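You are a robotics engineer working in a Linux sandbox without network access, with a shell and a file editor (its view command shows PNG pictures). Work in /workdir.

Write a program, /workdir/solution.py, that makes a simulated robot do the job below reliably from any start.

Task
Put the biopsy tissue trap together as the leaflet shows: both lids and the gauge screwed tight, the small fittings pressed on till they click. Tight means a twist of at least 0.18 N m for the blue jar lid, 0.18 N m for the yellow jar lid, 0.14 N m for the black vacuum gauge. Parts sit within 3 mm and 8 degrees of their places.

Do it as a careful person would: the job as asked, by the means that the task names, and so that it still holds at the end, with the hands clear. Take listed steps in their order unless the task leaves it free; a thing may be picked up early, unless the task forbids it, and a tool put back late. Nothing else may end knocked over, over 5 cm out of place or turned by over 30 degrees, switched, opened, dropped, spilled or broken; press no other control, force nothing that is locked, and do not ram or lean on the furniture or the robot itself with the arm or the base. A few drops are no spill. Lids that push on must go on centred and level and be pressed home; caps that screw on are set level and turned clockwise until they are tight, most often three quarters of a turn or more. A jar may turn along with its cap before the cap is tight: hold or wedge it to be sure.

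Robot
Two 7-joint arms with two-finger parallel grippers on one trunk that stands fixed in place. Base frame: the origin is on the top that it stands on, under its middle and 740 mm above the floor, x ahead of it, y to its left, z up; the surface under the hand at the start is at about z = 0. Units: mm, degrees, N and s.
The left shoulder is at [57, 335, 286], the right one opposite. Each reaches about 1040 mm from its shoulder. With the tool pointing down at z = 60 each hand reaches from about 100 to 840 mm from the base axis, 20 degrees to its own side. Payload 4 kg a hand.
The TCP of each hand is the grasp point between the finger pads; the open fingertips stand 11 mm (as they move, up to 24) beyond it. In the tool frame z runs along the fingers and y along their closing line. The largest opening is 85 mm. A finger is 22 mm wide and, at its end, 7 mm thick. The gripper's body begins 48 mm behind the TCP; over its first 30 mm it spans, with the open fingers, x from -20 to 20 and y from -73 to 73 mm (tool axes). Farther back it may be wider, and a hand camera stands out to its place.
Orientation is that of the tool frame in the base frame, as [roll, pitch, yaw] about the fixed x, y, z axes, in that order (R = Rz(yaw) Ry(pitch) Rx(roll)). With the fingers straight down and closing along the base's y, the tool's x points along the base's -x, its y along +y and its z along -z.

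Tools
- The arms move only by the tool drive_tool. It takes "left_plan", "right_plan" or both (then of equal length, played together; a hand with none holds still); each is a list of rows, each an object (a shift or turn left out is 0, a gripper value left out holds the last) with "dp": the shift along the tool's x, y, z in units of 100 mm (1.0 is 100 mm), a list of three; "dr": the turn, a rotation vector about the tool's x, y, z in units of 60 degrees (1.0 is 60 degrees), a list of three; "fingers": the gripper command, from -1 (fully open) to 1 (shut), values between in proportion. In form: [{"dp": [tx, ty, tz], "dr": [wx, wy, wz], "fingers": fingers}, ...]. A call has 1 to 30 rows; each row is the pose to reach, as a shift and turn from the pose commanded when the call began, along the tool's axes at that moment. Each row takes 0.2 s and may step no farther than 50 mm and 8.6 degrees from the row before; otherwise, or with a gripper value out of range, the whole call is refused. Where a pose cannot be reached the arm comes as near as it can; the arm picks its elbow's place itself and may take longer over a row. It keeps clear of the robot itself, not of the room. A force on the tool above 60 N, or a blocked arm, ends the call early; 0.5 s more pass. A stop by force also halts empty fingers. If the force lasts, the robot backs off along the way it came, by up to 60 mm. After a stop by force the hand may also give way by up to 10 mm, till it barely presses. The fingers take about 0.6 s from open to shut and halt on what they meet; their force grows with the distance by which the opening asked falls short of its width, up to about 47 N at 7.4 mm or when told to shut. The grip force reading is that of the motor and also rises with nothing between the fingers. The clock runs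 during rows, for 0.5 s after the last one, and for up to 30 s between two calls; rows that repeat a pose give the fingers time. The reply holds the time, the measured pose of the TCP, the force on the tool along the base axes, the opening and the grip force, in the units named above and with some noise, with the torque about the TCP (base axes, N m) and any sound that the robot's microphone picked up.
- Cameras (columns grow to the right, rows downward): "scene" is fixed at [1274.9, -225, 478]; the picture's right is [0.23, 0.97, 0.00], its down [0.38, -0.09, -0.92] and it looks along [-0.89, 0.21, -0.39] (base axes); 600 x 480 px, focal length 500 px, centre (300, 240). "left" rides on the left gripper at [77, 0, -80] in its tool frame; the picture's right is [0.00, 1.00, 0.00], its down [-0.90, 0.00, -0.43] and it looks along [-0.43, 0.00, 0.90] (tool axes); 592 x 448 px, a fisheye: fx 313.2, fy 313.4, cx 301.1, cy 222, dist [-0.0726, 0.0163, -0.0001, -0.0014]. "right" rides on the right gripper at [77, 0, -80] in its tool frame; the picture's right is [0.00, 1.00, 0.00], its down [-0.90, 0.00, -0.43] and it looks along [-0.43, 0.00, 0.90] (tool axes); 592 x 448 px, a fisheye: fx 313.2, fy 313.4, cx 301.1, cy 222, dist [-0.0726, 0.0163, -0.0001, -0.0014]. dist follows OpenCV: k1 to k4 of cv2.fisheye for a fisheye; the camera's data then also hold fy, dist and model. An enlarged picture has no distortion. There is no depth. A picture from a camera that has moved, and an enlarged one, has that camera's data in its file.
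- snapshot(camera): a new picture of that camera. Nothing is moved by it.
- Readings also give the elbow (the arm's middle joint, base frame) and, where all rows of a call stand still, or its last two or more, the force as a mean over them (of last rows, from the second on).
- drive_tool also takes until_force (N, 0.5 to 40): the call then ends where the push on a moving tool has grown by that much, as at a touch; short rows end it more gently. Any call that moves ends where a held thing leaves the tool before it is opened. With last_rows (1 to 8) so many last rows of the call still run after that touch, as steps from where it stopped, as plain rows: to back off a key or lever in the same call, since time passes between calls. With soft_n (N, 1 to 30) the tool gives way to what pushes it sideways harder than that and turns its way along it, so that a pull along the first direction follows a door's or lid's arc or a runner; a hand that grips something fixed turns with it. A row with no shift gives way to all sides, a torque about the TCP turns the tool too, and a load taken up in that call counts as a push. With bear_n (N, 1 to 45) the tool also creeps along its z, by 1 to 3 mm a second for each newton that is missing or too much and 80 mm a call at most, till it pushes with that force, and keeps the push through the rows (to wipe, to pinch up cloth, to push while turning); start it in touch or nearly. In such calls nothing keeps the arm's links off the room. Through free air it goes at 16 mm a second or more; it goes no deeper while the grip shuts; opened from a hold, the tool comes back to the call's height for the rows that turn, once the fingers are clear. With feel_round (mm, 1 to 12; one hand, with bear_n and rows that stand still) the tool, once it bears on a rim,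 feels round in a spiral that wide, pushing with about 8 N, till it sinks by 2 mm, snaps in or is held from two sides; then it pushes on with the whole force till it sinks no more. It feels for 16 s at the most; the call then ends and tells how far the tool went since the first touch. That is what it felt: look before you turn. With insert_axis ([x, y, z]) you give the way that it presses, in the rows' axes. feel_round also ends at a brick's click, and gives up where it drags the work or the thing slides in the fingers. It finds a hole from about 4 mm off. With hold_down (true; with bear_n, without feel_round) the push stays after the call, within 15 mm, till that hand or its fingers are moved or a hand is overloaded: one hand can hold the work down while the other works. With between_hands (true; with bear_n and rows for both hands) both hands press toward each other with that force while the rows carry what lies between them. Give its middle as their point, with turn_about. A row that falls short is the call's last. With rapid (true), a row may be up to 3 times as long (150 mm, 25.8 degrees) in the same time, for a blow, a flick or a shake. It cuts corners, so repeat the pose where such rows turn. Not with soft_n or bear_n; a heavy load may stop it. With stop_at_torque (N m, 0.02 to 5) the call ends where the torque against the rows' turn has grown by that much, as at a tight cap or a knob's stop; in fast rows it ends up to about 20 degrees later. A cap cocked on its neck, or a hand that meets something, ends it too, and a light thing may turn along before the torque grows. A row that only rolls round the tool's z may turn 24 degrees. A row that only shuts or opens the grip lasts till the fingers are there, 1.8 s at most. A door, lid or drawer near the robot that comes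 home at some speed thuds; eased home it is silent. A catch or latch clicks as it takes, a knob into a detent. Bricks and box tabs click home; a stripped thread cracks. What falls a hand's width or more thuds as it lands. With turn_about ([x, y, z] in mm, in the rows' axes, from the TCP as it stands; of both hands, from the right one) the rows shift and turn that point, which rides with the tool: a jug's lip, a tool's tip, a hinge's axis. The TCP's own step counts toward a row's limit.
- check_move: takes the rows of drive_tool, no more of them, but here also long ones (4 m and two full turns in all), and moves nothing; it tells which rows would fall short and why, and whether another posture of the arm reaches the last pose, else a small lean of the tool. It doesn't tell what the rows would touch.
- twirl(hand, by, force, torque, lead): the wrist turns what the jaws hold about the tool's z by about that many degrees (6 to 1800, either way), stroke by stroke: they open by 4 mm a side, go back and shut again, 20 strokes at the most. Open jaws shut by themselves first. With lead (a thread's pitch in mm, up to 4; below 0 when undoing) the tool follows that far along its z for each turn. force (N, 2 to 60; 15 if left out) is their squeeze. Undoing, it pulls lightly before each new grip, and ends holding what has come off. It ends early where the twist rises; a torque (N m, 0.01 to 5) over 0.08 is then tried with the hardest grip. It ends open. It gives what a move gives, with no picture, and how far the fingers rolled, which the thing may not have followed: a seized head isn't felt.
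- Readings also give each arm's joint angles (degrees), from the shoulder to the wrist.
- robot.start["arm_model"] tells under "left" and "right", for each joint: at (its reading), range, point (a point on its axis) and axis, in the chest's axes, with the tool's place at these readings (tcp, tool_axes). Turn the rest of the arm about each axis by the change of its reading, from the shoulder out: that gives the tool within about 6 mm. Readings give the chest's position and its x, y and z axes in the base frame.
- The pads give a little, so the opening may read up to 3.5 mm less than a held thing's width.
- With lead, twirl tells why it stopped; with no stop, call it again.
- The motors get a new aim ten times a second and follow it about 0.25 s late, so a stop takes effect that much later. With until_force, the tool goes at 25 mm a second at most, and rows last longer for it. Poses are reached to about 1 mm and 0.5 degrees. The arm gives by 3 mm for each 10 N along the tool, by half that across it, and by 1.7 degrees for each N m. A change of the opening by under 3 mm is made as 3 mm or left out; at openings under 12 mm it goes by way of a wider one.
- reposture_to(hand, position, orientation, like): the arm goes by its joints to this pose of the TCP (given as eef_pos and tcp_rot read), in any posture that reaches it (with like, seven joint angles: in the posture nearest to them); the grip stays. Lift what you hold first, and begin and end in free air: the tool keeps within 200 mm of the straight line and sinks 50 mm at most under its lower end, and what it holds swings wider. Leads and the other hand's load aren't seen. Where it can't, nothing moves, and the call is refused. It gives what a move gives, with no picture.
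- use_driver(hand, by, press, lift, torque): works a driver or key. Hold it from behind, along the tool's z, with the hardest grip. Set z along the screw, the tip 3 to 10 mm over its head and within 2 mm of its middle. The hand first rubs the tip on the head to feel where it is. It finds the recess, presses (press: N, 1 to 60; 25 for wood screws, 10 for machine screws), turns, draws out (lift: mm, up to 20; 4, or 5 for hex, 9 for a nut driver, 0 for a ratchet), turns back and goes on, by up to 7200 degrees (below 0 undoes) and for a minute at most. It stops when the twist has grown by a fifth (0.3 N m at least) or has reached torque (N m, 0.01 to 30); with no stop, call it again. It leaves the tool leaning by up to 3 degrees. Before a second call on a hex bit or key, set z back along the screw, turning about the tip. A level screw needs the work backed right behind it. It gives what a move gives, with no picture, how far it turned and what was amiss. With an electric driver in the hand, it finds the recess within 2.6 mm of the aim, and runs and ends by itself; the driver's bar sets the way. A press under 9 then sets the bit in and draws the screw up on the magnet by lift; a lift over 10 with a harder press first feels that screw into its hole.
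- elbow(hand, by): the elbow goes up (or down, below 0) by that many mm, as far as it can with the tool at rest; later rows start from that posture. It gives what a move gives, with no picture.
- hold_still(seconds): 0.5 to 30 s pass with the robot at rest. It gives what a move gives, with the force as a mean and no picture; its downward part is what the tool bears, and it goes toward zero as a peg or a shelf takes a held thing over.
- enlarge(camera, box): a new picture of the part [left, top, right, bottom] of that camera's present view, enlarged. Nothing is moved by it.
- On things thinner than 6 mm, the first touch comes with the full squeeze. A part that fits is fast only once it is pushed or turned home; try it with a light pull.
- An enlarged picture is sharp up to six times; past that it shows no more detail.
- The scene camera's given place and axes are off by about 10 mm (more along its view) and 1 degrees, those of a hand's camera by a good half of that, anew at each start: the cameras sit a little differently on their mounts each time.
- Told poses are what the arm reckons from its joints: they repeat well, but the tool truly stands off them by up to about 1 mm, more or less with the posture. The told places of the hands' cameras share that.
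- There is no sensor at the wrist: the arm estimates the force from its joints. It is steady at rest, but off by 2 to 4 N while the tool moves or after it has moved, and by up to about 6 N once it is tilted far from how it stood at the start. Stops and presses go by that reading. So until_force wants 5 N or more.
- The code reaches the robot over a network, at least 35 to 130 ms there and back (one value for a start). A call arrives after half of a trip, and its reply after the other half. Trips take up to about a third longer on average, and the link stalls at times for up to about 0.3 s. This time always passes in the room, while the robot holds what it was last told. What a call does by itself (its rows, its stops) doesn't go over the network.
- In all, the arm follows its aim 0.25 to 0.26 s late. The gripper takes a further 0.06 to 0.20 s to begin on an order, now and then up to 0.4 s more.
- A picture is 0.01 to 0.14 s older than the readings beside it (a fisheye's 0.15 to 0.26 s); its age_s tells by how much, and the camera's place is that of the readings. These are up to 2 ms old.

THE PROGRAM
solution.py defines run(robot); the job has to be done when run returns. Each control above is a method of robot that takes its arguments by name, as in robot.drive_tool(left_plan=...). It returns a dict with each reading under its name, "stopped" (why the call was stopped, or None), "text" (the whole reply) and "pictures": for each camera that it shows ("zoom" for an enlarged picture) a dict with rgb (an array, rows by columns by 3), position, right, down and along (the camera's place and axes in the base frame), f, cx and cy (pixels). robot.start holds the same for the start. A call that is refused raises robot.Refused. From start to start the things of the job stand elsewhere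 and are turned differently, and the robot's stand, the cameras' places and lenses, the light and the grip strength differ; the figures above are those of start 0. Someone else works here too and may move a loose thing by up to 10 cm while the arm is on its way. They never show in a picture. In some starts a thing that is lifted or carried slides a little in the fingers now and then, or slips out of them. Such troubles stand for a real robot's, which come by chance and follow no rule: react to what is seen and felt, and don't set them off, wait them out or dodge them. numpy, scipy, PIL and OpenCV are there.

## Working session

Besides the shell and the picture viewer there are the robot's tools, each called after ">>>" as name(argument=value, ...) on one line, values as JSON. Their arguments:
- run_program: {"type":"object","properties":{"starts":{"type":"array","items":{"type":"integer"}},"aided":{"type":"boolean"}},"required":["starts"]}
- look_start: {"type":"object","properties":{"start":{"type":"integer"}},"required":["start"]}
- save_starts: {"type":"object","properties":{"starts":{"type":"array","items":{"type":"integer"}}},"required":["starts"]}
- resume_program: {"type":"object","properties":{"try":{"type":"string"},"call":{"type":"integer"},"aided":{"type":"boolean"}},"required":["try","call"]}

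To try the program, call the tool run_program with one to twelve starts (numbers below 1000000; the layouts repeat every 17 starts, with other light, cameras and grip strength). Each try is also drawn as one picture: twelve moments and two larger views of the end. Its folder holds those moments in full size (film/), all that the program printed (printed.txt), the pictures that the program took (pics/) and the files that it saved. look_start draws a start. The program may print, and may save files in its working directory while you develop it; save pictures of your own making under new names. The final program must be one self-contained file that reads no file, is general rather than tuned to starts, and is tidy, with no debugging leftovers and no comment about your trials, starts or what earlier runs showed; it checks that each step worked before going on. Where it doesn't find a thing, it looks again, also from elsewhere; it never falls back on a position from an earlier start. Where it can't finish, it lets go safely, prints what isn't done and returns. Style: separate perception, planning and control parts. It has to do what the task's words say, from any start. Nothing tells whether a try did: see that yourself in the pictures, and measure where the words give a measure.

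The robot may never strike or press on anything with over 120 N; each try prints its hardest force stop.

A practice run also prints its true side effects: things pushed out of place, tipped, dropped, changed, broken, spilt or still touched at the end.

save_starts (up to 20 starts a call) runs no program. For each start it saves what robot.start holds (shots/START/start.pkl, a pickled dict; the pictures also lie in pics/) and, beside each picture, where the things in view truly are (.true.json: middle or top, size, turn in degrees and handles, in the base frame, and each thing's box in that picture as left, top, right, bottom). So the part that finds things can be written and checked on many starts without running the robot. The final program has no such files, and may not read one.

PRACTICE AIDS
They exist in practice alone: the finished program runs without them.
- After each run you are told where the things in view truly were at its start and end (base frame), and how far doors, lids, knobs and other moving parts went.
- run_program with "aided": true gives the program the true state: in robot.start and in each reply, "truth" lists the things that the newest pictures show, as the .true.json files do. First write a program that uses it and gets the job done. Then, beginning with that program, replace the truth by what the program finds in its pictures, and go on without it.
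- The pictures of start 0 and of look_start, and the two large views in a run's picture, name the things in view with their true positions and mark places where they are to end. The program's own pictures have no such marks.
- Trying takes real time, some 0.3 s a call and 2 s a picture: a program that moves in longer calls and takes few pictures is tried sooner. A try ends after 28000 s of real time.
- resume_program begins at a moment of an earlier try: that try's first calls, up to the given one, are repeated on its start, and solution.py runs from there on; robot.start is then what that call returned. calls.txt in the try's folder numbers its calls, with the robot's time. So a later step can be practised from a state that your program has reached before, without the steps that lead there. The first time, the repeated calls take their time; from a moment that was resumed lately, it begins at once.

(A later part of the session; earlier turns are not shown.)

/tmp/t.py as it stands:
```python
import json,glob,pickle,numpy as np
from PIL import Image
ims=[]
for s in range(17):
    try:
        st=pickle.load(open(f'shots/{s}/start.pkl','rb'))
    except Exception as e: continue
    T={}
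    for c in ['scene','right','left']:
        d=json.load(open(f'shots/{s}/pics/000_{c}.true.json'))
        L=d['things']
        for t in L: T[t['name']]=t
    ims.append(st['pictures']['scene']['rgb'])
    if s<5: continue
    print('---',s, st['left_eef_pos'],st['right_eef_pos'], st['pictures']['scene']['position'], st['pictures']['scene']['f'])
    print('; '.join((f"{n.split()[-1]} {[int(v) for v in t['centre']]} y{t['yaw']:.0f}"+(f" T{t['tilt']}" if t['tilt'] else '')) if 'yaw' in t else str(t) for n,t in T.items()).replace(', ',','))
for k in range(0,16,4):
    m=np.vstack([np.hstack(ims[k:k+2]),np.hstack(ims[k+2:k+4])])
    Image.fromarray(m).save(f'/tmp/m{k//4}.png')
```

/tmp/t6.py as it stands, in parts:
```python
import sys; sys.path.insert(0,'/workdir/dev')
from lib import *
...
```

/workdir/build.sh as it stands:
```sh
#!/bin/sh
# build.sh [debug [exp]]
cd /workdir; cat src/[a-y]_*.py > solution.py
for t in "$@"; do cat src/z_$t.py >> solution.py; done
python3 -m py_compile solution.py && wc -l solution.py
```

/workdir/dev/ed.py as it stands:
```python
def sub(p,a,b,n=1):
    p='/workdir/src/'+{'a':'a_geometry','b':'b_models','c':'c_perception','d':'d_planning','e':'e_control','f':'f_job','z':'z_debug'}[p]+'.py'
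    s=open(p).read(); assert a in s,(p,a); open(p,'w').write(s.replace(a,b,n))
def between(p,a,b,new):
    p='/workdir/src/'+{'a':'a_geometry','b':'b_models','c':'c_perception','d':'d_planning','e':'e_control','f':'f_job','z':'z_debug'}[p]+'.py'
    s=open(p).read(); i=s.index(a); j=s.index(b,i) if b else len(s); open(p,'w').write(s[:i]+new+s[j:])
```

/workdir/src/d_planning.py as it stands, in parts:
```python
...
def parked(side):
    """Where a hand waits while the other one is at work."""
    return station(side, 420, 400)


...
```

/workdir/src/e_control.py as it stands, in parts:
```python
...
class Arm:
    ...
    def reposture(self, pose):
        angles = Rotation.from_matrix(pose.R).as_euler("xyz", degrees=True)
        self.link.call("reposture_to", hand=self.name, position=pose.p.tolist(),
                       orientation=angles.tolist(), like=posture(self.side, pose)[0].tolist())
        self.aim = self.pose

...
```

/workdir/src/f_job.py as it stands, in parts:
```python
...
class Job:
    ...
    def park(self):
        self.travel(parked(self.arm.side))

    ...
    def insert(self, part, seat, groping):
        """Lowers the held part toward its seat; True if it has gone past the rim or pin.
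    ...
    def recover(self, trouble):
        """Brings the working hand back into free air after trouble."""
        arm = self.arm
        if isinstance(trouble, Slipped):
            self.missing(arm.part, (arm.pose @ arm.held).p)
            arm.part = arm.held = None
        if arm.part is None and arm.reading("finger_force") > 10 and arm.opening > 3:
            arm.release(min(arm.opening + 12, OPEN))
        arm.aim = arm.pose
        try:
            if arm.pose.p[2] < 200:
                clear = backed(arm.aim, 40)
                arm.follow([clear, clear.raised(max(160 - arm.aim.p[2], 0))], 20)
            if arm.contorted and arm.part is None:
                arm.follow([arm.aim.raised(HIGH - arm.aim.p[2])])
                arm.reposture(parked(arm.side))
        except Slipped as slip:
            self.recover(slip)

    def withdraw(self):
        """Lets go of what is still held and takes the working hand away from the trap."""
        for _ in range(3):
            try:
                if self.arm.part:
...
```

```bash
cd /workdir; cat src/c_perception.py
```

```text
# ======================================================================================
# Perception
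# ======================================================================================

# Scores of a match that needs no rival, of a good one, and of one that is worth believing.
CERTAIN, SURE, LIKELY = 0.7, 0.5, 0.25
TABLE_RGB = np.array([136.0, 170.0, 158.0])
# Ranges of hue and of saturation, once the table's colour is balanced to TABLE_RGB.
HUES = {"red": (-18, 11, 0.35, 1), "orange": (11, 33, 0.4, 1), "brass": (31, 70, 0.4, 1),
        "yellow": (38, 66, 0.35, 1), "green": (90, 162, 0.42, 1), "tray": (168, 200, 0.36, 1),
        "blue": (204, 245, 0.28, 1), "purple": (248, 305, 0.28, 1), "table": (95, 190, 0.1, 0.36)}


def sample(image, pixels):
    """The image's values at an array of (column, row) pairs; zero outside the image."""
    flat = pixels.reshape(-1, 2).astype(np.float32)
    padded = np.pad(flat, ((0, 256 - len(flat) % 256), (0, 0))).reshape(-1, 256, 2)
    values = cv2.remap(image, padded, None, cv2.INTER_LINEAR).reshape(-1, *image.shape[2:])
    return values[:len(flat)].reshape(pixels.shape[:-1] + image.shape[2:])


class Camera:
    """What has been learnt about a hand's camera: the error of its mount and its colour gain."""

    def __init__(self):
        self.mount, self.gain = Pose(), np.ones(3)

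    def balance(self, pictures):
        """Sets the gain from the commonest pale green in the pictures, which is the table."""
        rgb = np.vstack([cv2.blur(p.rgb, (5, 5))[::6, ::6].reshape(-1, 3) for p in pictures]) + 1.0
        red, blue = np.log(rgb[:, [0, 2]] / rgb[:, [1]]).T
        pale_green = (np.abs(red + blue + 0.32) < 0.2) & (red > -0.6)
        if pale_green.mean() > 0.02:
            self.gain = TABLE_RGB / np.median(rgb[pale_green], axis=0)


class Image:
    """The pixels of a picture and the maps made from them; only the latest maps are kept."""

    def __init__(self, rgb, camera):
        self.rgb, self.camera = rgb, camera

    @lru_cache(64)
    def colour(self, name):
        """A mask, 0 or 255, of the pixels with that colour; for "", of those among curved edges."""
        if not name:
            field = self._edge_field(0) * (norm(self._edge_field(0)) > 0.3)[..., None]
            mixed = (cv2.GaussianBlur(norm(field), (0, 0), 9)
                     - norm(cv2.GaussianBlur(field, (0, 0), 9)))
            return np.uint8(255 * np.clip(mixed / 0.2, 0, 1))
        if name == "other":
            return ~(self.colour("table") | self.colour("tray"))
        rgb = cv2.GaussianBlur(self.rgb.astype(np.float32), (0, 0), 0.8)
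        rgb *= (self.camera.gain / 255).astype(np.float32)
        hue, saturation, value = cv2.split(cv2.cvtColor(rgb, cv2.COLOR_RGB2HSV))
        greenish = 1 - (rgb[..., 0] + rgb[..., 2]) / (2 * rgb[..., 1] + 1e-3) > 0.07
        if name == "grey":
            mask = ~greenish & (saturation < 0.27) & (value > 0.2)
        elif name == "black":
            mask = value < 0.25
        else:
            low, high, palest, deepest = HUES[name]
            mask = ((hue - low) % 360 < high - low) & (value > 0.08)
            mask &= (saturation >= palest) & (saturation <= deepest)
            mask &= greenish | (name != "table")
        return np.uint8(255) * mask

    @lru_cache(12)
    def _soft(self, level):
        """The smoothed picture, halved in size `level` times."""
        if level:
            return cv2.pyrDown(self._soft(level - 1))
        return cv2.GaussianBlur(np.sqrt(self.rgb.astype(np.float32) / 255), (0, 0), 0.9)

    @lru_cache(22)
    def _edge_field(self, level):
        """Per pixel, the doubled angle of the edge as a vector no longer than one."""
        gx, gy = (cv2.Sobel(self._soft(level), cv2.CV_32F, *order, scale=1 / 8)
                  for order in ((1, 0), (0, 1)))
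        xx, xy, yy = (sum(cv2.split(a * b)) for a, b in ((gx, gx), (gx, gy), (gy, gy)))
        return np.dstack([xx - yy, 2 * xy]) / (xx + yy + np.float32(0.011 ** 2))[..., None]

    def edge_agreement(self, pixels, normals, tolerance):
        """From -1 to 1: whether edges with these normals pass within `tolerance` pixels."""
        level = int(np.clip(np.round(np.log2(tolerance / 1.3)), 0, 4))
        doubled = np.c_[normals[:, 0] ** 2 - normals[:, 1] ** 2, 2 * normals.prod(1)]
        return (sample(self._edge_field(level), pixels / 2 ** level) * doubled).sum(-1)

    def nearest_edges(self, pixels, normals, reach):
        """How far along each normal the likeliest edge lies, and how clear it is (0 to 1)."""
        level = int(np.clip(np.floor(np.log2(reach / 4.0)), 0, 3))
        reach = max(reach / 2 ** level, 2.0)
        ways = np.arange(-np.ceil(reach) - 1, np.ceil(reach) + 1.01, 0.5)
        line = sample(self._soft(level),
                      pixels[:, None] / 2 ** level + normals[:, None] * ways[:, None])
        slope, ways = norm(line[:, 2:] - line[:, :-2]), ways[2:-2]
        before, here, after = slope[:, :-2], slope[:, 1:-1], slope[:, 2:]
        merit = ((here > before) & (here >= after)) * here / (here + 0.02)
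        merit *= np.exp(-0.5 * (ways / (0.8 * reach)) ** 2)
        best = np.arange(len(merit)), merit.argmax(1)
        before, here, after = before[best], here[best], after[best]
        curve = np.minimum(before - 2 * here + after, -1e-6)
        way = ways[best[1]] + np.clip(0.25 * (before - after) / curve, -0.25, 0.25)
        return way * 2 ** level, (merit[best] > 0) * here ** 2 / (here ** 2 + 0.012 ** 2)


class Picture:
    """A picture with its camera's geometry. `screens` are (solid, pose) pairs in its way."""

    def __init__(self, data, camera, screens=()):
        left, _, right = np.linalg.svd(np.transpose([data["right"], data["down"], data["along"]]))
        self.told = Pose(left @ right, data["position"])
        self.rgb, self.camera = np.asarray(data["rgb"]), camera
        self.image = Image(self.rgb, camera)
        self.screens = list(screens) + [(block, Pose()) for block in TRUNK_SCREENS]
        self.focal = np.array([data["f"], data.get("fy", data["f"])], float)
        self.centre = np.array([data["cx"], data["cy"]]) - 0.5
        self.bend = np.r_[1.0, data["dist"]][::-1] if data.get("model") == "fisheye" else None

    @property
    def pose(self):
        return self.told @ self.camera.mount

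    def behind(self, screens):
        """The same picture with more things in the way."""
        picture = copy(self)
        picture.screens = self.screens + list(screens)
        return picture

    def pixels(self, local):
        """The pixels at which points of the camera's frame appear."""
        if self.bend is None:
            return self.centre + self.focal * local[..., :2] / np.maximum(local[..., 2:], 1.0)
        off_axis = np.hypot(local[..., 0], local[..., 1])[..., None] + 1e-9
        angle = np.arctan2(off_axis, local[..., 2:])
        bent = angle * np.polyval(self.bend, angle ** 2)
        return self.centre + self.focal * bent * local[..., :2] / off_axis

    def project(self, points):
        return self.pixels(self.pose.inverse @ points)

    def scale(self, point):
        """Pixels per mm at a point."""
        return self.focal[0] / norm(point - self.pose.p)

    def sees(self, points):
        local = self.pose.inverse @ points
        pixels = self.pixels(local)
        seen = ((pixels > 2) & (pixels < np.array(self.rgb.shape[1::-1]) - 3)).all(-1)
        seen &= local[:, 2] > 0.6 * norm(local)
        for solid, pose in self.screens:
            if seen.any():
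                seen[seen] = ~solid.blocks(pose.inverse @ points[seen], pose.inverse @ self.pose.p)
        return seen


def sharp(pictures):
    """The enlarged ones among some pictures."""
    return [picture for picture in pictures if picture.bend is None]


def seen_outline(shape, pose, picture, step):
    """The visible edge points of a shape, their normals in the picture, and the share in view."""
    points, tangents = shape.outline(pose.inverse @ picture.pose.p, step)
    seen = picture.sees(pose @ points)
    points, tangents = points[seen], tangents[seen]
    run = picture.project(pose @ (points + 0.1 * tangents)) - picture.project(pose @ points)
    return points, unit(run[:, ::-1] * [-1, 1]), seen.mean() if len(seen) else 0.0


def in_view(shape, pose, pictures):
    """The pictures that show a fair part of the shape, the best first."""
    probes = pose @ shape.points[::max(1, len(shape.points) // 24)]
    shares = [picture.sees(probes).mean() for picture in pictures]
    ranks = sorted(range(len(pictures)), key=lambda k: -shares[k] * pictures[k].scale(probes[0]))
    return [pictures[k] for k in ranks if shares[k] > 0.2]


def match(shape, pose, pictures, tolerance, shifts=np.zeros((1, 3))):
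    """For each shift of the pose: how well edges and colours agree with the shape, up to 1."""
    total, weight = np.zeros(len(shifts)), 1e-6
    for picture in pictures:
        points, normals, share = seen_outline(shape, pose, picture, 1.4 * shape.grain)
        if len(points) < 8:
            continue
        pixels = picture.project((pose @ points) + shifts[:, None])
        leeway = tolerance * picture.scale(pose.p)
        score = picture.image.edge_agreement(pixels, normals, leeway).mean(1)
        spots, colours = shape.coloured_spots(pose.inverse @ picture.pose.p)
        seen = picture.sees(pose @ spots)
        if seen.sum() >= 5:
            pixels, colours = picture.project((pose @ spots[seen]) + shifts[:, None]), colours[seen]
            right = sum(sample(picture.image.colour(name), pixels[:, colours == name]).sum(1)
                        for name in set(colours)) / (255.0 * len(colours))
            score *= right
        total, weight = total + share * score, weight + share
    odds = 0.75 if pose.tilt > 135 else 1.0
    return odds * total / max(weight, 0.3)


def refine(shape, pose, pictures, slack, reaches=(2.5, 1.8, 1.2, 0.8, 0.5), axes=np.eye(3)):
    """The pose at which the shape's edges fall on those of the pictures.

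    `slack` tells how far it may be from the given one: three shifts and three turns, along and
    about the given axes. Edges are sought within each of `reaches` in turn.
    """
    pivot = Pose(axes, pose @ shape.middle)
    within, x, stiffness = pivot.inverse @ pose, np.zeros(6), 1.0 / np.square(slack)
    for reach in reaches:
        slopes, gaps, weights = [], [], []
        probes = [pivot.nudged(x + 0.01 * probe) @ within for probe in np.eye(6)]
        for picture in pictures:
            points, normals, share = seen_outline(shape, pose, picture, 0.5 * shape.grain)
            if len(points) < 8:
                continue
            scale, pixels = picture.scale(pivot.p), picture.project(pose @ points)
            gap, clarity = picture.image.nearest_edges(pixels, normals, reach * scale)
            moved = np.array([picture.project(probe @ points) for probe in probes]) - pixels
            slopes.append((moved * normals).sum(-1).T / (0.01 * scale))
            gaps.append(gap / scale)
            weights.append(clarity * 60 * share / len(points) / (0.15 ** 2 + (0.6 / scale) ** 2))
        if not gaps:
            break
        slopes, gaps, weights = map(np.concatenate, (slopes, gaps, weights))
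        change = np.zeros(6)
        for _ in range(8):
            trust = weights / (1 + ((slopes @ change - gaps) / max(0.15, reach / 2.5)) ** 2) ** 2
            change = np.linalg.solve((slopes.T * trust) @ slopes + np.diag(stiffness),
                                     (slopes.T * trust) @ gaps - stiffness * x)
        x = x + change
        pose = pivot.nudged(x) @ within
    return pose


def sweep(shape, poses, pictures, reach, step, keep=3):
    """Tries each pose shifted level by up to `reach`; gives the best few as (score, pose)."""
    ways = np.arange(-(reach // step), reach // step + 1) * step
    shifts, found = lattice(ways, ways, [0]), []
    for pose in poses:
        scores = match(shape, pose, pictures, 0.6 * step, shifts)
        found.append((scores.max(), pose.shifted(shifts[scores.argmax()])))
    return sorted(found, key=lambda entry: -entry[0])[:keep]


def spun(pose, place, angles):
    """The pose turned about the vertical by each angle, then moved from the origin to the place."""
    return [Pose(turn(z=angle), place) @ pose for angle in angles]


class Plan:
    """A grid of cells over the space in front of the robot, as seen from above."""

    CELL = 4.0
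    cells = lattice(np.arange(-160, 1000, CELL), np.arange(-700, 700, CELL))
    size = (290, 350)

    @classmethod
    def at(cls, grid, places):
        """The values of a map at some places."""
        index = np.round((places[..., :2] - cls.cells[0]) / cls.CELL).astype(int)
        return grid[tuple(np.moveaxis(np.clip(index, 0, np.array(cls.size) - 1), -1, 0))]

    @classmethod
    def share(cls, pictures, colours, height, within=None):
        """Per cell, the share of the pictures that show one of the colours at that height.

        With a mask `within`, only its cells count, and only as seen against its other cells.
        """
        within = np.ones(cls.size, bool) if within is None else within
        points = np.c_[cls.cells[within.ravel()], np.full(within.sum(), height)]
        votes, views = np.zeros(len(points)), np.zeros(len(points))
        for picture in pictures:
            eye = picture.pose.p
            seen = cls.at(within, eye + (points - eye) * eye[2] / (eye[2] - height))
            seen[seen] = picture.sees(points[seen])
            pixels = picture.project(points[seen])
            for name in colours:
                votes[seen] += sample(picture.image.colour(name), pixels) / 255.0
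            views += seen
        shares = np.zeros(cls.size, np.float32)
        shares[within] = votes / np.maximum(views, 1)
        return shares

    @classmethod
    def peaks(cls, heat, blur, apart, count):
        """The hottest places of a map, at least `apart` from each other."""
        heat, places = cv2.GaussianBlur(heat, (0, 0), blur / cls.CELL), []
        heat = (heat * (heat >= 0.9 * cv2.dilate(heat, np.ones((5, 5))))).ravel()
        least = max(0.25 * heat.max(), 0.03)
        while len(places) < count and heat.max() > least:
            places.append(cls.cells[heat.argmax()])
            heat[np.abs(cls.cells - places[-1]).max(1) < apart] = 0
        return places

    @classmethod
    def depth(cls, mask):
        """How far each cell lies within a mask."""
        return cls.CELL * cv2.distanceTransform(mask.astype(np.uint8), cv2.DIST_L2, 3).astype(float)

    @classmethod
    def grown(cls, mask, margin):
        return cls.depth(~mask) <= margin

    @classmethod
    def patches(cls, mask):
        """The connected patches of a mask as arrays of cell places, the largest first."""
        count, labels = cv2.connectedComponents(mask.astype(np.uint8))
        return sorted((cls.cells[labels.ravel() == k] for k in range(1, count)), key=len)[::-1]

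    @classmethod
< truncated lines 313-373 >
...ts pictures agree on the stand; gives the stand."""
    marks, sightings = lattice([-80, 80], [-50, 50], [0, 25]), []
    for picture in in_view(STAND, stand, pictures):
        score, pose = sighting(picture, stand)
        seen = marks[picture.sees(pose @ marks)]
        if score > SURE and len(seen) >= 4:
            sightings.append((picture, seen, picture.project(pose @ seen)))
    if not sightings:
        return stand
    slack = np.r_[6, 6, 6, 0.7, 0.7, 0.7, level_slack(stand_slack, stand_slack / 2)]

    def misfit(x):
        gaps = [picture.pixels(picture.told.nudged(x[:6]).inverse @ stand.nudged(x[6:]) @ seen)
                - pixels for picture, seen, pixels in sightings]
        return np.concatenate([*[gap.ravel() for gap in gaps], x / slack])

    x = least_squares(misfit, np.zeros(12), loss="soft_l1").x
    camera.mount = Pose().nudged(x[:6])
    return stand.nudged(x[6:])


def find_table(pictures):
    """The corners of the table's top, as far as the pictures show it."""
    top = (Plan.share(pictures, ["table", "tray"], 0) > 0.4).astype(np.uint8)
    patches = Plan.patches(cv2.morphologyEx(top, cv2.MORPH_OPEN, np.ones((5, 5))))
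    cells = np.vstack([patch for patch in patches if len(patch) > 2500] or [Plan.cells])
    return cells[ConvexHull(cells).vertices]


def find_bulk(pictures):
    """The cells that are off the table or covered by something larger than any part."""
    covered = (Plan.share(pictures, ["table", "tray"], 0) < 0.3).astype(np.uint8)
    bulk = cv2.morphologyEx(covered, cv2.MORPH_OPEN, cv2.getStructuringElement(
        cv2.MORPH_ELLIPSE, (21, 21)))
    for _ in range(12):
        bulk = cv2.dilate(bulk, cv2.getStructuringElement(cv2.MORPH_CROSS, (3, 3))) & covered
    return bulk > 0


def find_trays(pictures, table):
    teal = (Plan.share(pictures, ["tray"], TRAY_FLOOR, table) > 0.45).astype(np.uint8)
    trays = []
    for patch in Plan.patches(cv2.morphologyEx(teal, cv2.MORPH_OPEN, np.ones((4, 4)))):
        if len(patch) * Plan.CELL ** 2 > TRAY_HALF.prod() * 1.5:
            middle, (width, length), angle = cv2.minAreaRect(patch.astype(np.float32))
            guess = Pose(turn(z=angle + 90 * (width > length)), (*middle, 0))
            trays.append(track(TRAY, guess, pictures, 9, 3)[1])
    return trays


def find_leaflet(pictures, within):
    """Finds the leaflet, a large grey thing on the table; gives (score, pose)."""
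    heat = (Plan.share(pictures, ["table", "tray"], 0, within) < 0.1) & within
    guesses = []
    for place in Plan.peaks(heat.astype(np.float32), 70, 150, 2):
        poses = spun(Pose(), (*place, 0), np.arange(0, 360, 5))
        guesses += sweep(LEAFLET, poses, in_view(LEAFLET, poses[0], pictures)[:5], 70, 14.0)
    results = [track(LEAFLET, guess, pictures, 16, 4, step=4.0)
               for _, guess in sorted(guesses, key=lambda entry: -entry[0])[:3]]
    return max(results + [(0.0, None)], key=lambda result: result[0])


def headings_of(part, rest):
    """The turns about the vertical that have to be tried for a part in that rest."""
    if part.round and abs(rest.axis[2]) > 0.99:
        return [0.0]
    full = 180 if rest.tilt < 1 else 360
    return spread(0, full, np.degrees(8.0 / part.shape.radius))


def spill(part, pose, picture):
    """The share of a narrow band around a part that has the part's own colour."""
    outline = cv2.convexHull(np.int32(picture.project(pose @ part.shape.points)))
    band, scale = np.zeros(picture.rgb.shape[:2], np.uint8), picture.scale(pose.p)
    for margin, value in ((4.5, 1), (1.5, 0)):
        cv2.polylines(band, [outline], True, value, int(2 * margin * scale) + 1)
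    cv2.fillConvexPoly(band, outline, 0)
    return (picture.image.colour(part.colour)[band > 0] > 0).sum() / max(band.sum(), 1)


def resting(part, guesses, pictures, wary=True):
    """The best of some guesses at a loose part, refined; gives (score, pose).

    If `wary`, a pose that takes up only a piece of something with that colour is marked down.
    """
    slack = [4, 4, 0.12, 0.1, 0.1, 10] if part.round else [4, 4, 1.5, 2, 2, 5]
    results = [(0.0, None)]
    for guess in sorted(guesses, key=lambda entry: -entry[0])[:6]:
        score, pose = best_of(part.shape, [guess], pictures, slack, (3, 2.2, 1.5, 1, 0.7, 0.5), 1.0)
        views = in_view(part.shape, pose, pictures)[:3] if pose and wary and part.colour else []
        spilt = min([spill(part, pose, picture) for picture in views], default=0.0)
        results.append((score * max(1 - 2 * spilt, 0.5), pose))
    return max(results, key=lambda result: result[0])


def part_among(part, pictures, places_for, floor, within):
    """Tries the part in each of its rests at the places that places_for(rest) gives.

    floor(place) is the height that it lies at; its core has to be over the cells `within`.
    """
    results = [(0.0, None)]
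    for rests in (part.rests[:1], part.rests[1:]):
        guesses = []
        for rest in rests:
            for place in places_for(rest):
                poses = spun(rest, (*place[:2], floor(place)), headings_of(part, rest))
                views = in_view(part.shape, poses[0], pictures)[:3]
                guesses += sweep(part.shape, poses, views, max(12, 0.4 * part.shape.radius), 3.0, 2)
        guesses = [guess for guess in guesses if Plan.at(within, guess[1] @ part.core)]
        results.append(resting(part, guesses, pictures))
        if results[-1][0] > CERTAIN:
            break
    return max(results, key=lambda result: result[0])


def find_part(part, pictures, within, floor):
    """Finds a loose part in some cells of the plan; gives (score, pose)."""
    def places_for(rest):
        heat = Plan.share(pictures, [part.colour], (rest @ part.core)[2] + 2, within)
        return Plan.peaks(heat, min(0.35 * part.shape.radius, 12), 16, 20)

    return part_among(part, pictures, places_for, floor, Plan.grown(within, 4))


def find_held(part, tool, held, picture):
    """Finds a part in the fingers, where it may have slid or swung; gives (score, pose)."""
    before, spin = tool @ held, 0.01 if part.round else 0.5

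    def fitted(guess, slack, doubt):
        pose = refine(part.shape, guess, [picture], [*slack, spin], axes=tool.R)
        doubt += np.abs(tool.R.T @ (pose @ part.core - before @ part.core)) @ [0.02, 0, 0.008]
        doubt += 0.01 * norm(turn_of(pose.R @ before.R.T))
        score = match(part.shape, pose, [picture], 0.4)[0]
        return score - doubt, score, pose

    fits = [fitted(before, [1.2, 0.4, 0.45, 0.3, 1], 0)]
    fits += [fitted(before.shifted(way * tool.axis), [1, 0.4, 2, 0.3, 1], 0.03)
             for way in range(-12, 13, 3)]
    shifts = lattice(np.arange(-9, 10, 1.5), [0], np.arange(-12, 13, 1.5)) @ tool.R.T
    for swing in range(-24, 25, 6):
        pose = before.turned(turn(*swing * tool.R[:, 1]), tool @ (0, 0, 12))
        shift = shifts[match(part.shape, pose, [picture], 1.0, shifts).argmax()]
        fits.append(fitted(pose.shifted(shift), [3, 0.4, 3, 0.5, 5], 0.04))
    return max(fits, key=lambda fit: fit[0])[1:]


class Scene:
    """What is known about the things on the table."""

    def __init__(self):
        self.table = np.ones(Plan.size, bool)
        self.heap = np.zeros(Plan.size, bool)  # cells under bulky things of unknown shape
        self.trays, self.stand, self.leaflet = [], None, None
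        self.loose = {}    # name: pose in the base frame
        self.mounted = {}  # name: pose in the stand's frame

    def read_furniture(self, pictures):
        """Finds the table, the trays, the leaflet and other bulky things."""
        self.table, self.heap = Plan.under(find_table(pictures), -3), np.zeros(Plan.size, bool)
        self.trays = [tray for tray in find_trays(pictures, self.table) if tray]
        score, leaflet = find_leaflet(pictures, self.open_cells(["leaflet"]))
        self.leaflet = leaflet if score > LIKELY else self.leaflet
        pictures = self.screened(pictures)
        covered = Plan.share(pictures, ["other"], 0) > 0.7
        self.heap = find_bulk(pictures) & covered & ~Plan.grown(~self.open_cells(), 10)

    def read_part(self, part, pictures, near=None, least=LIKELY):
        """Looks for a loose part in the pictures, all over or near a place."""
        zones = [self.open_cells([part.name])]
        if near is not None:
            plate = self.open_cells([part.name, "stand"]) & ~zones[0]
            plate &= ~Plan.under(self.stand @ BAR.corners, 10)
            around = (norm(Plan.cells - near[:2]) < 230).reshape(Plan.size)
            zones = [zone & around for zone in (zones[0], plate)]
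        score, pose = max((find_part(part, pictures, zone, self.floor) for zone in zones),
                          key=lambda result: result[0])
        if score > least:
            self.loose[part.name] = pose

    def check_part(self, part, picture, anew):
        """Corrects a loose part's pose, trying all its rests if `anew`; False if it is gone."""
        pose, views = self.loose[part.name], [picture.behind(self.things([part.name, "trays"]))]
        if not anew and views[0].sees(pose @ part.shape.points[::9]).mean() < 0.3:
            return True
        results = [resting(part, sweep(part.shape, [pose], views, 8, 2.0), views, wary=anew)]
        if anew and (results[0][0] < CERTAIN or pose.tilt > 20):
            results.append(part_among(part, views, lambda _: [pose @ part.core], self.floor,
                                      Plan.grown(self.open_cells([part.name, "stand"]), 4)))
        score, pose = max(results, key=lambda result: result[0])
        if score > LIKELY:
            self.loose[part.name] = pose
        return score > LIKELY

    def check_around(self, place, picture):
        """Looks anew for those loose parts around a place that the picture shows to be gone."""
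        for name, pose in list(self.loose.items()):
            shape, view = PARTS[name].shape, picture.behind(self.things([name, "trays"]))
            if (norm(pose.p - place) < 200 and view.sees(pose @ shape.points[::9]).mean() > 0.9
                    and sweep(shape, [pose], [view], 6, 2.0)[0][0] < 0.6 * LIKELY):
                self.read_part(PARTS[name], [picture], pose.p, SURE)

    def check_stand(self, pictures, reach=6.0):
        """Corrects the stand's pose by up to about `reach`; False if it is not there."""
        views = [picture.behind(self.things(["stand", "trays"])) for picture in pictures]
        guess = reach > 10 and track(STAND, self.stand, views, reach, 30, 5.0)[1] or self.stand
        pose = refine(STAND, sweep(STAND, [guess], views, 6, 2.0)[0][1], views,
                      level_slack(3, 1.5, 1.0), (3, 2, 1.2, 0.8, 0.5))
        score = match(STAND, pose, views, 1.0)[0]
        if score > LIKELY:
            self.stand = pose
        return score > LIKELY

    def find_mounted(self, part, picture):
        """Finds a part that was put onto the trap, even if it perches; gives (score, pose)."""
        pose = self.stand @ self.mounted[part.name]
        views = [picture.behind(self.things([part.name]))]
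        reaches, twist = (3, 2, 1.2, 0.8, 0.5), 0.01 if part.round else 1.0
        seated = best_of(part.shape, [(0, pose)], views, [1.2, 1.2, 1.5, 1, 1, twist], reaches, 0.7)
        perches = [pose.raised(rise) for rise in np.linspace(0, part.entry - part.seat[2], 3)]
        perched = best_of(part.shape, sweep(part.shape, perches, views, 8, 2.0, 2), views,
                          [4, 4, 4, 8, 8, 5 * twist], reaches, 0.7)
        return perched if perched[0] > seated[0] + 0.15 else seated

    def seat_for(self, part, spin, picture):
        """The pose that a part is to take, lined up with its carriers as the picture shows them."""
        seat, tops = self.stand @ Pose(spin, part.seat), []
        for name in part.carriers:
            shape, view = PARTS[name].shape, picture.behind(self.things([name]))
            pose = refine(shape, self.stand @ self.mounted[name], [view],
                          [0.6, 0.6, 0.3, 0.3, 0.3, 0.01], (1.5, 1.0, 0.7, 0.5))
            tops.append(pose @ (0, 0, shape.height))
        if len(tops) == 2:
            twist = bearing(self.stand.R.T @ (tops[1] - tops[0]))
            seat = seat.turned(turn(z=twist), seat.p)
        return seat.shifted((np.mean(tops or [seat.p], axis=0) - seat.p) * [1, 1, 0])

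    def snag(self, part):
        """The tray whose rim a standing part's foot is stuck on, and the spot; or None."""
        pose = self.loose[part.name]
        points = pose @ part.shape.points
        low = points[points[:, 2] < TRAY_RIM - 2]
        for tray in self.trays if pose.tilt < 20 else []:
            beyond = (np.abs(tray.inverse @ low)[:, :2] - TRAY_HALF).max(1)
            astride = (cdist(low[beyond > 0], low[beyond < -3]) < 6).any(1)
            if astride.any():
                return tray, low[beyond > 0][astride].mean(0)
        return None

    def screens(self):
        return [(LEAFLET.solids[1], self.leaflet)] if self.leaflet else []

    def screened(self, pictures):
        return [picture.behind(self.screens()) for picture in pictures]

    def floor(self, place):
        """The height of what a thing at that place stands on."""
        tops = [(tray, TRAY_HALF, TRAY_FLOOR) for tray in self.trays]
        tops.append((self.stand, PLATE.high[:2], PLATE.high[2]))
        return max(height * (np.abs(pose.inverse @ [*place[:2], 0])[:2] < half).all()
                   for pose, half, height in tops)

    def open_cells(self, without=()):
        """The cells of the table that nothing known stands on."""
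        taken = Plan.grown(self.heap, 5) | (norm(Plan.cells) < 50).reshape(Plan.size)
        for side in (-1, 1):
            taken |= (norm(Plan.cells - SHOULDER[:2] * [1, side]) < 52).reshape(Plan.size)
        for shape, pose in self.things(["trays", "trunk", *without]):
            taken |= Plan.under(pose @ shape.points, 3)
        return self.table & ~taken

    def things(self, without=()):
        """All known things as (shape, pose), but for those named."""
        named = [("trunk", TRUNK, Pose()), ("stand", STAND, self.stand),
                 ("leaflet", LEAFLET, self.leaflet)]
        named += [("trays", TRAY, tray) for tray in self.trays]
        named += [(name, PARTS[name].shape, pose) for name, pose in self.loose.items()]
        named += [(name, PARTS[name].shape, self.stand @ pose)
                  for name, pose in self.mounted.items()]
        return [(shape, pose) for name, shape, pose in named if pose and name not in without]

    def points(self, without=()):
        """Points all over the known things; bulky things of unknown shape count as mounds."""
        cells = Plan.cells[self.heap.ravel()]
        tops = 15 + 2 * Plan.depth(self.heap | ~self.table)[self.heap]
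        mound = [np.c_[cells, share * np.minimum(tops, 130)] for share in (0.3, 0.65, 1.0)]
        return np.vstack(mound + [pose @ shape.points for shape, pose in self.things(without)])
```

```bash
cd /workdir; python3 - <<'EOF'
import sys; sys.path.insert(0,'/workdir/dev')
from ed import *
sub('f','''                arm.reposture(parked(arm.side))
        except Slipped as slip:
            self.recover(slip)
''','''                arm.reposture(parked(arm.side))
            elif self.mishaps[arm.side] > 1:
                self.park()
        except Slipped as slip:
            self.recover(slip)
        except Trouble as further:
            print(f"Trouble: {further}.")
''')
sub('f','''        """Brings the working hand back into free air after trouble."""''','''        """Brings the working hand back into free air, and parks it if trouble recurs."""''')
EOF
awk 'length>100' src/[a-f]_*.py; ./build.sh debug; timeout 560 python3 /tmp/t6.py 0 3 15 2>&1 | tail
```

```text
2584 solution.py
Traceback (most recent call last):
  File "/tmp/t6.py", line 6, in <module>
    sc=scene_of(st); side=LEFT; out=[]; t0=time.time()
  File "/workdir/dev/lib.py", line 30, in scene_of
    d=pickle.load(open(f'/workdir/dev/scenes/scene{start}.pkl','rb')); sc=Scene(); sc.table=d['table']; sc.heap=d['heap']
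                  ~~~~^^^^^^^^^^^^^^^^^^^^^^^^^^^^^^^^^^^^^^^^^^^^^^
FileNotFoundError: [Errno 2] No such file or directory: '/workdir/dev/scenes/scene3.pkl'
```

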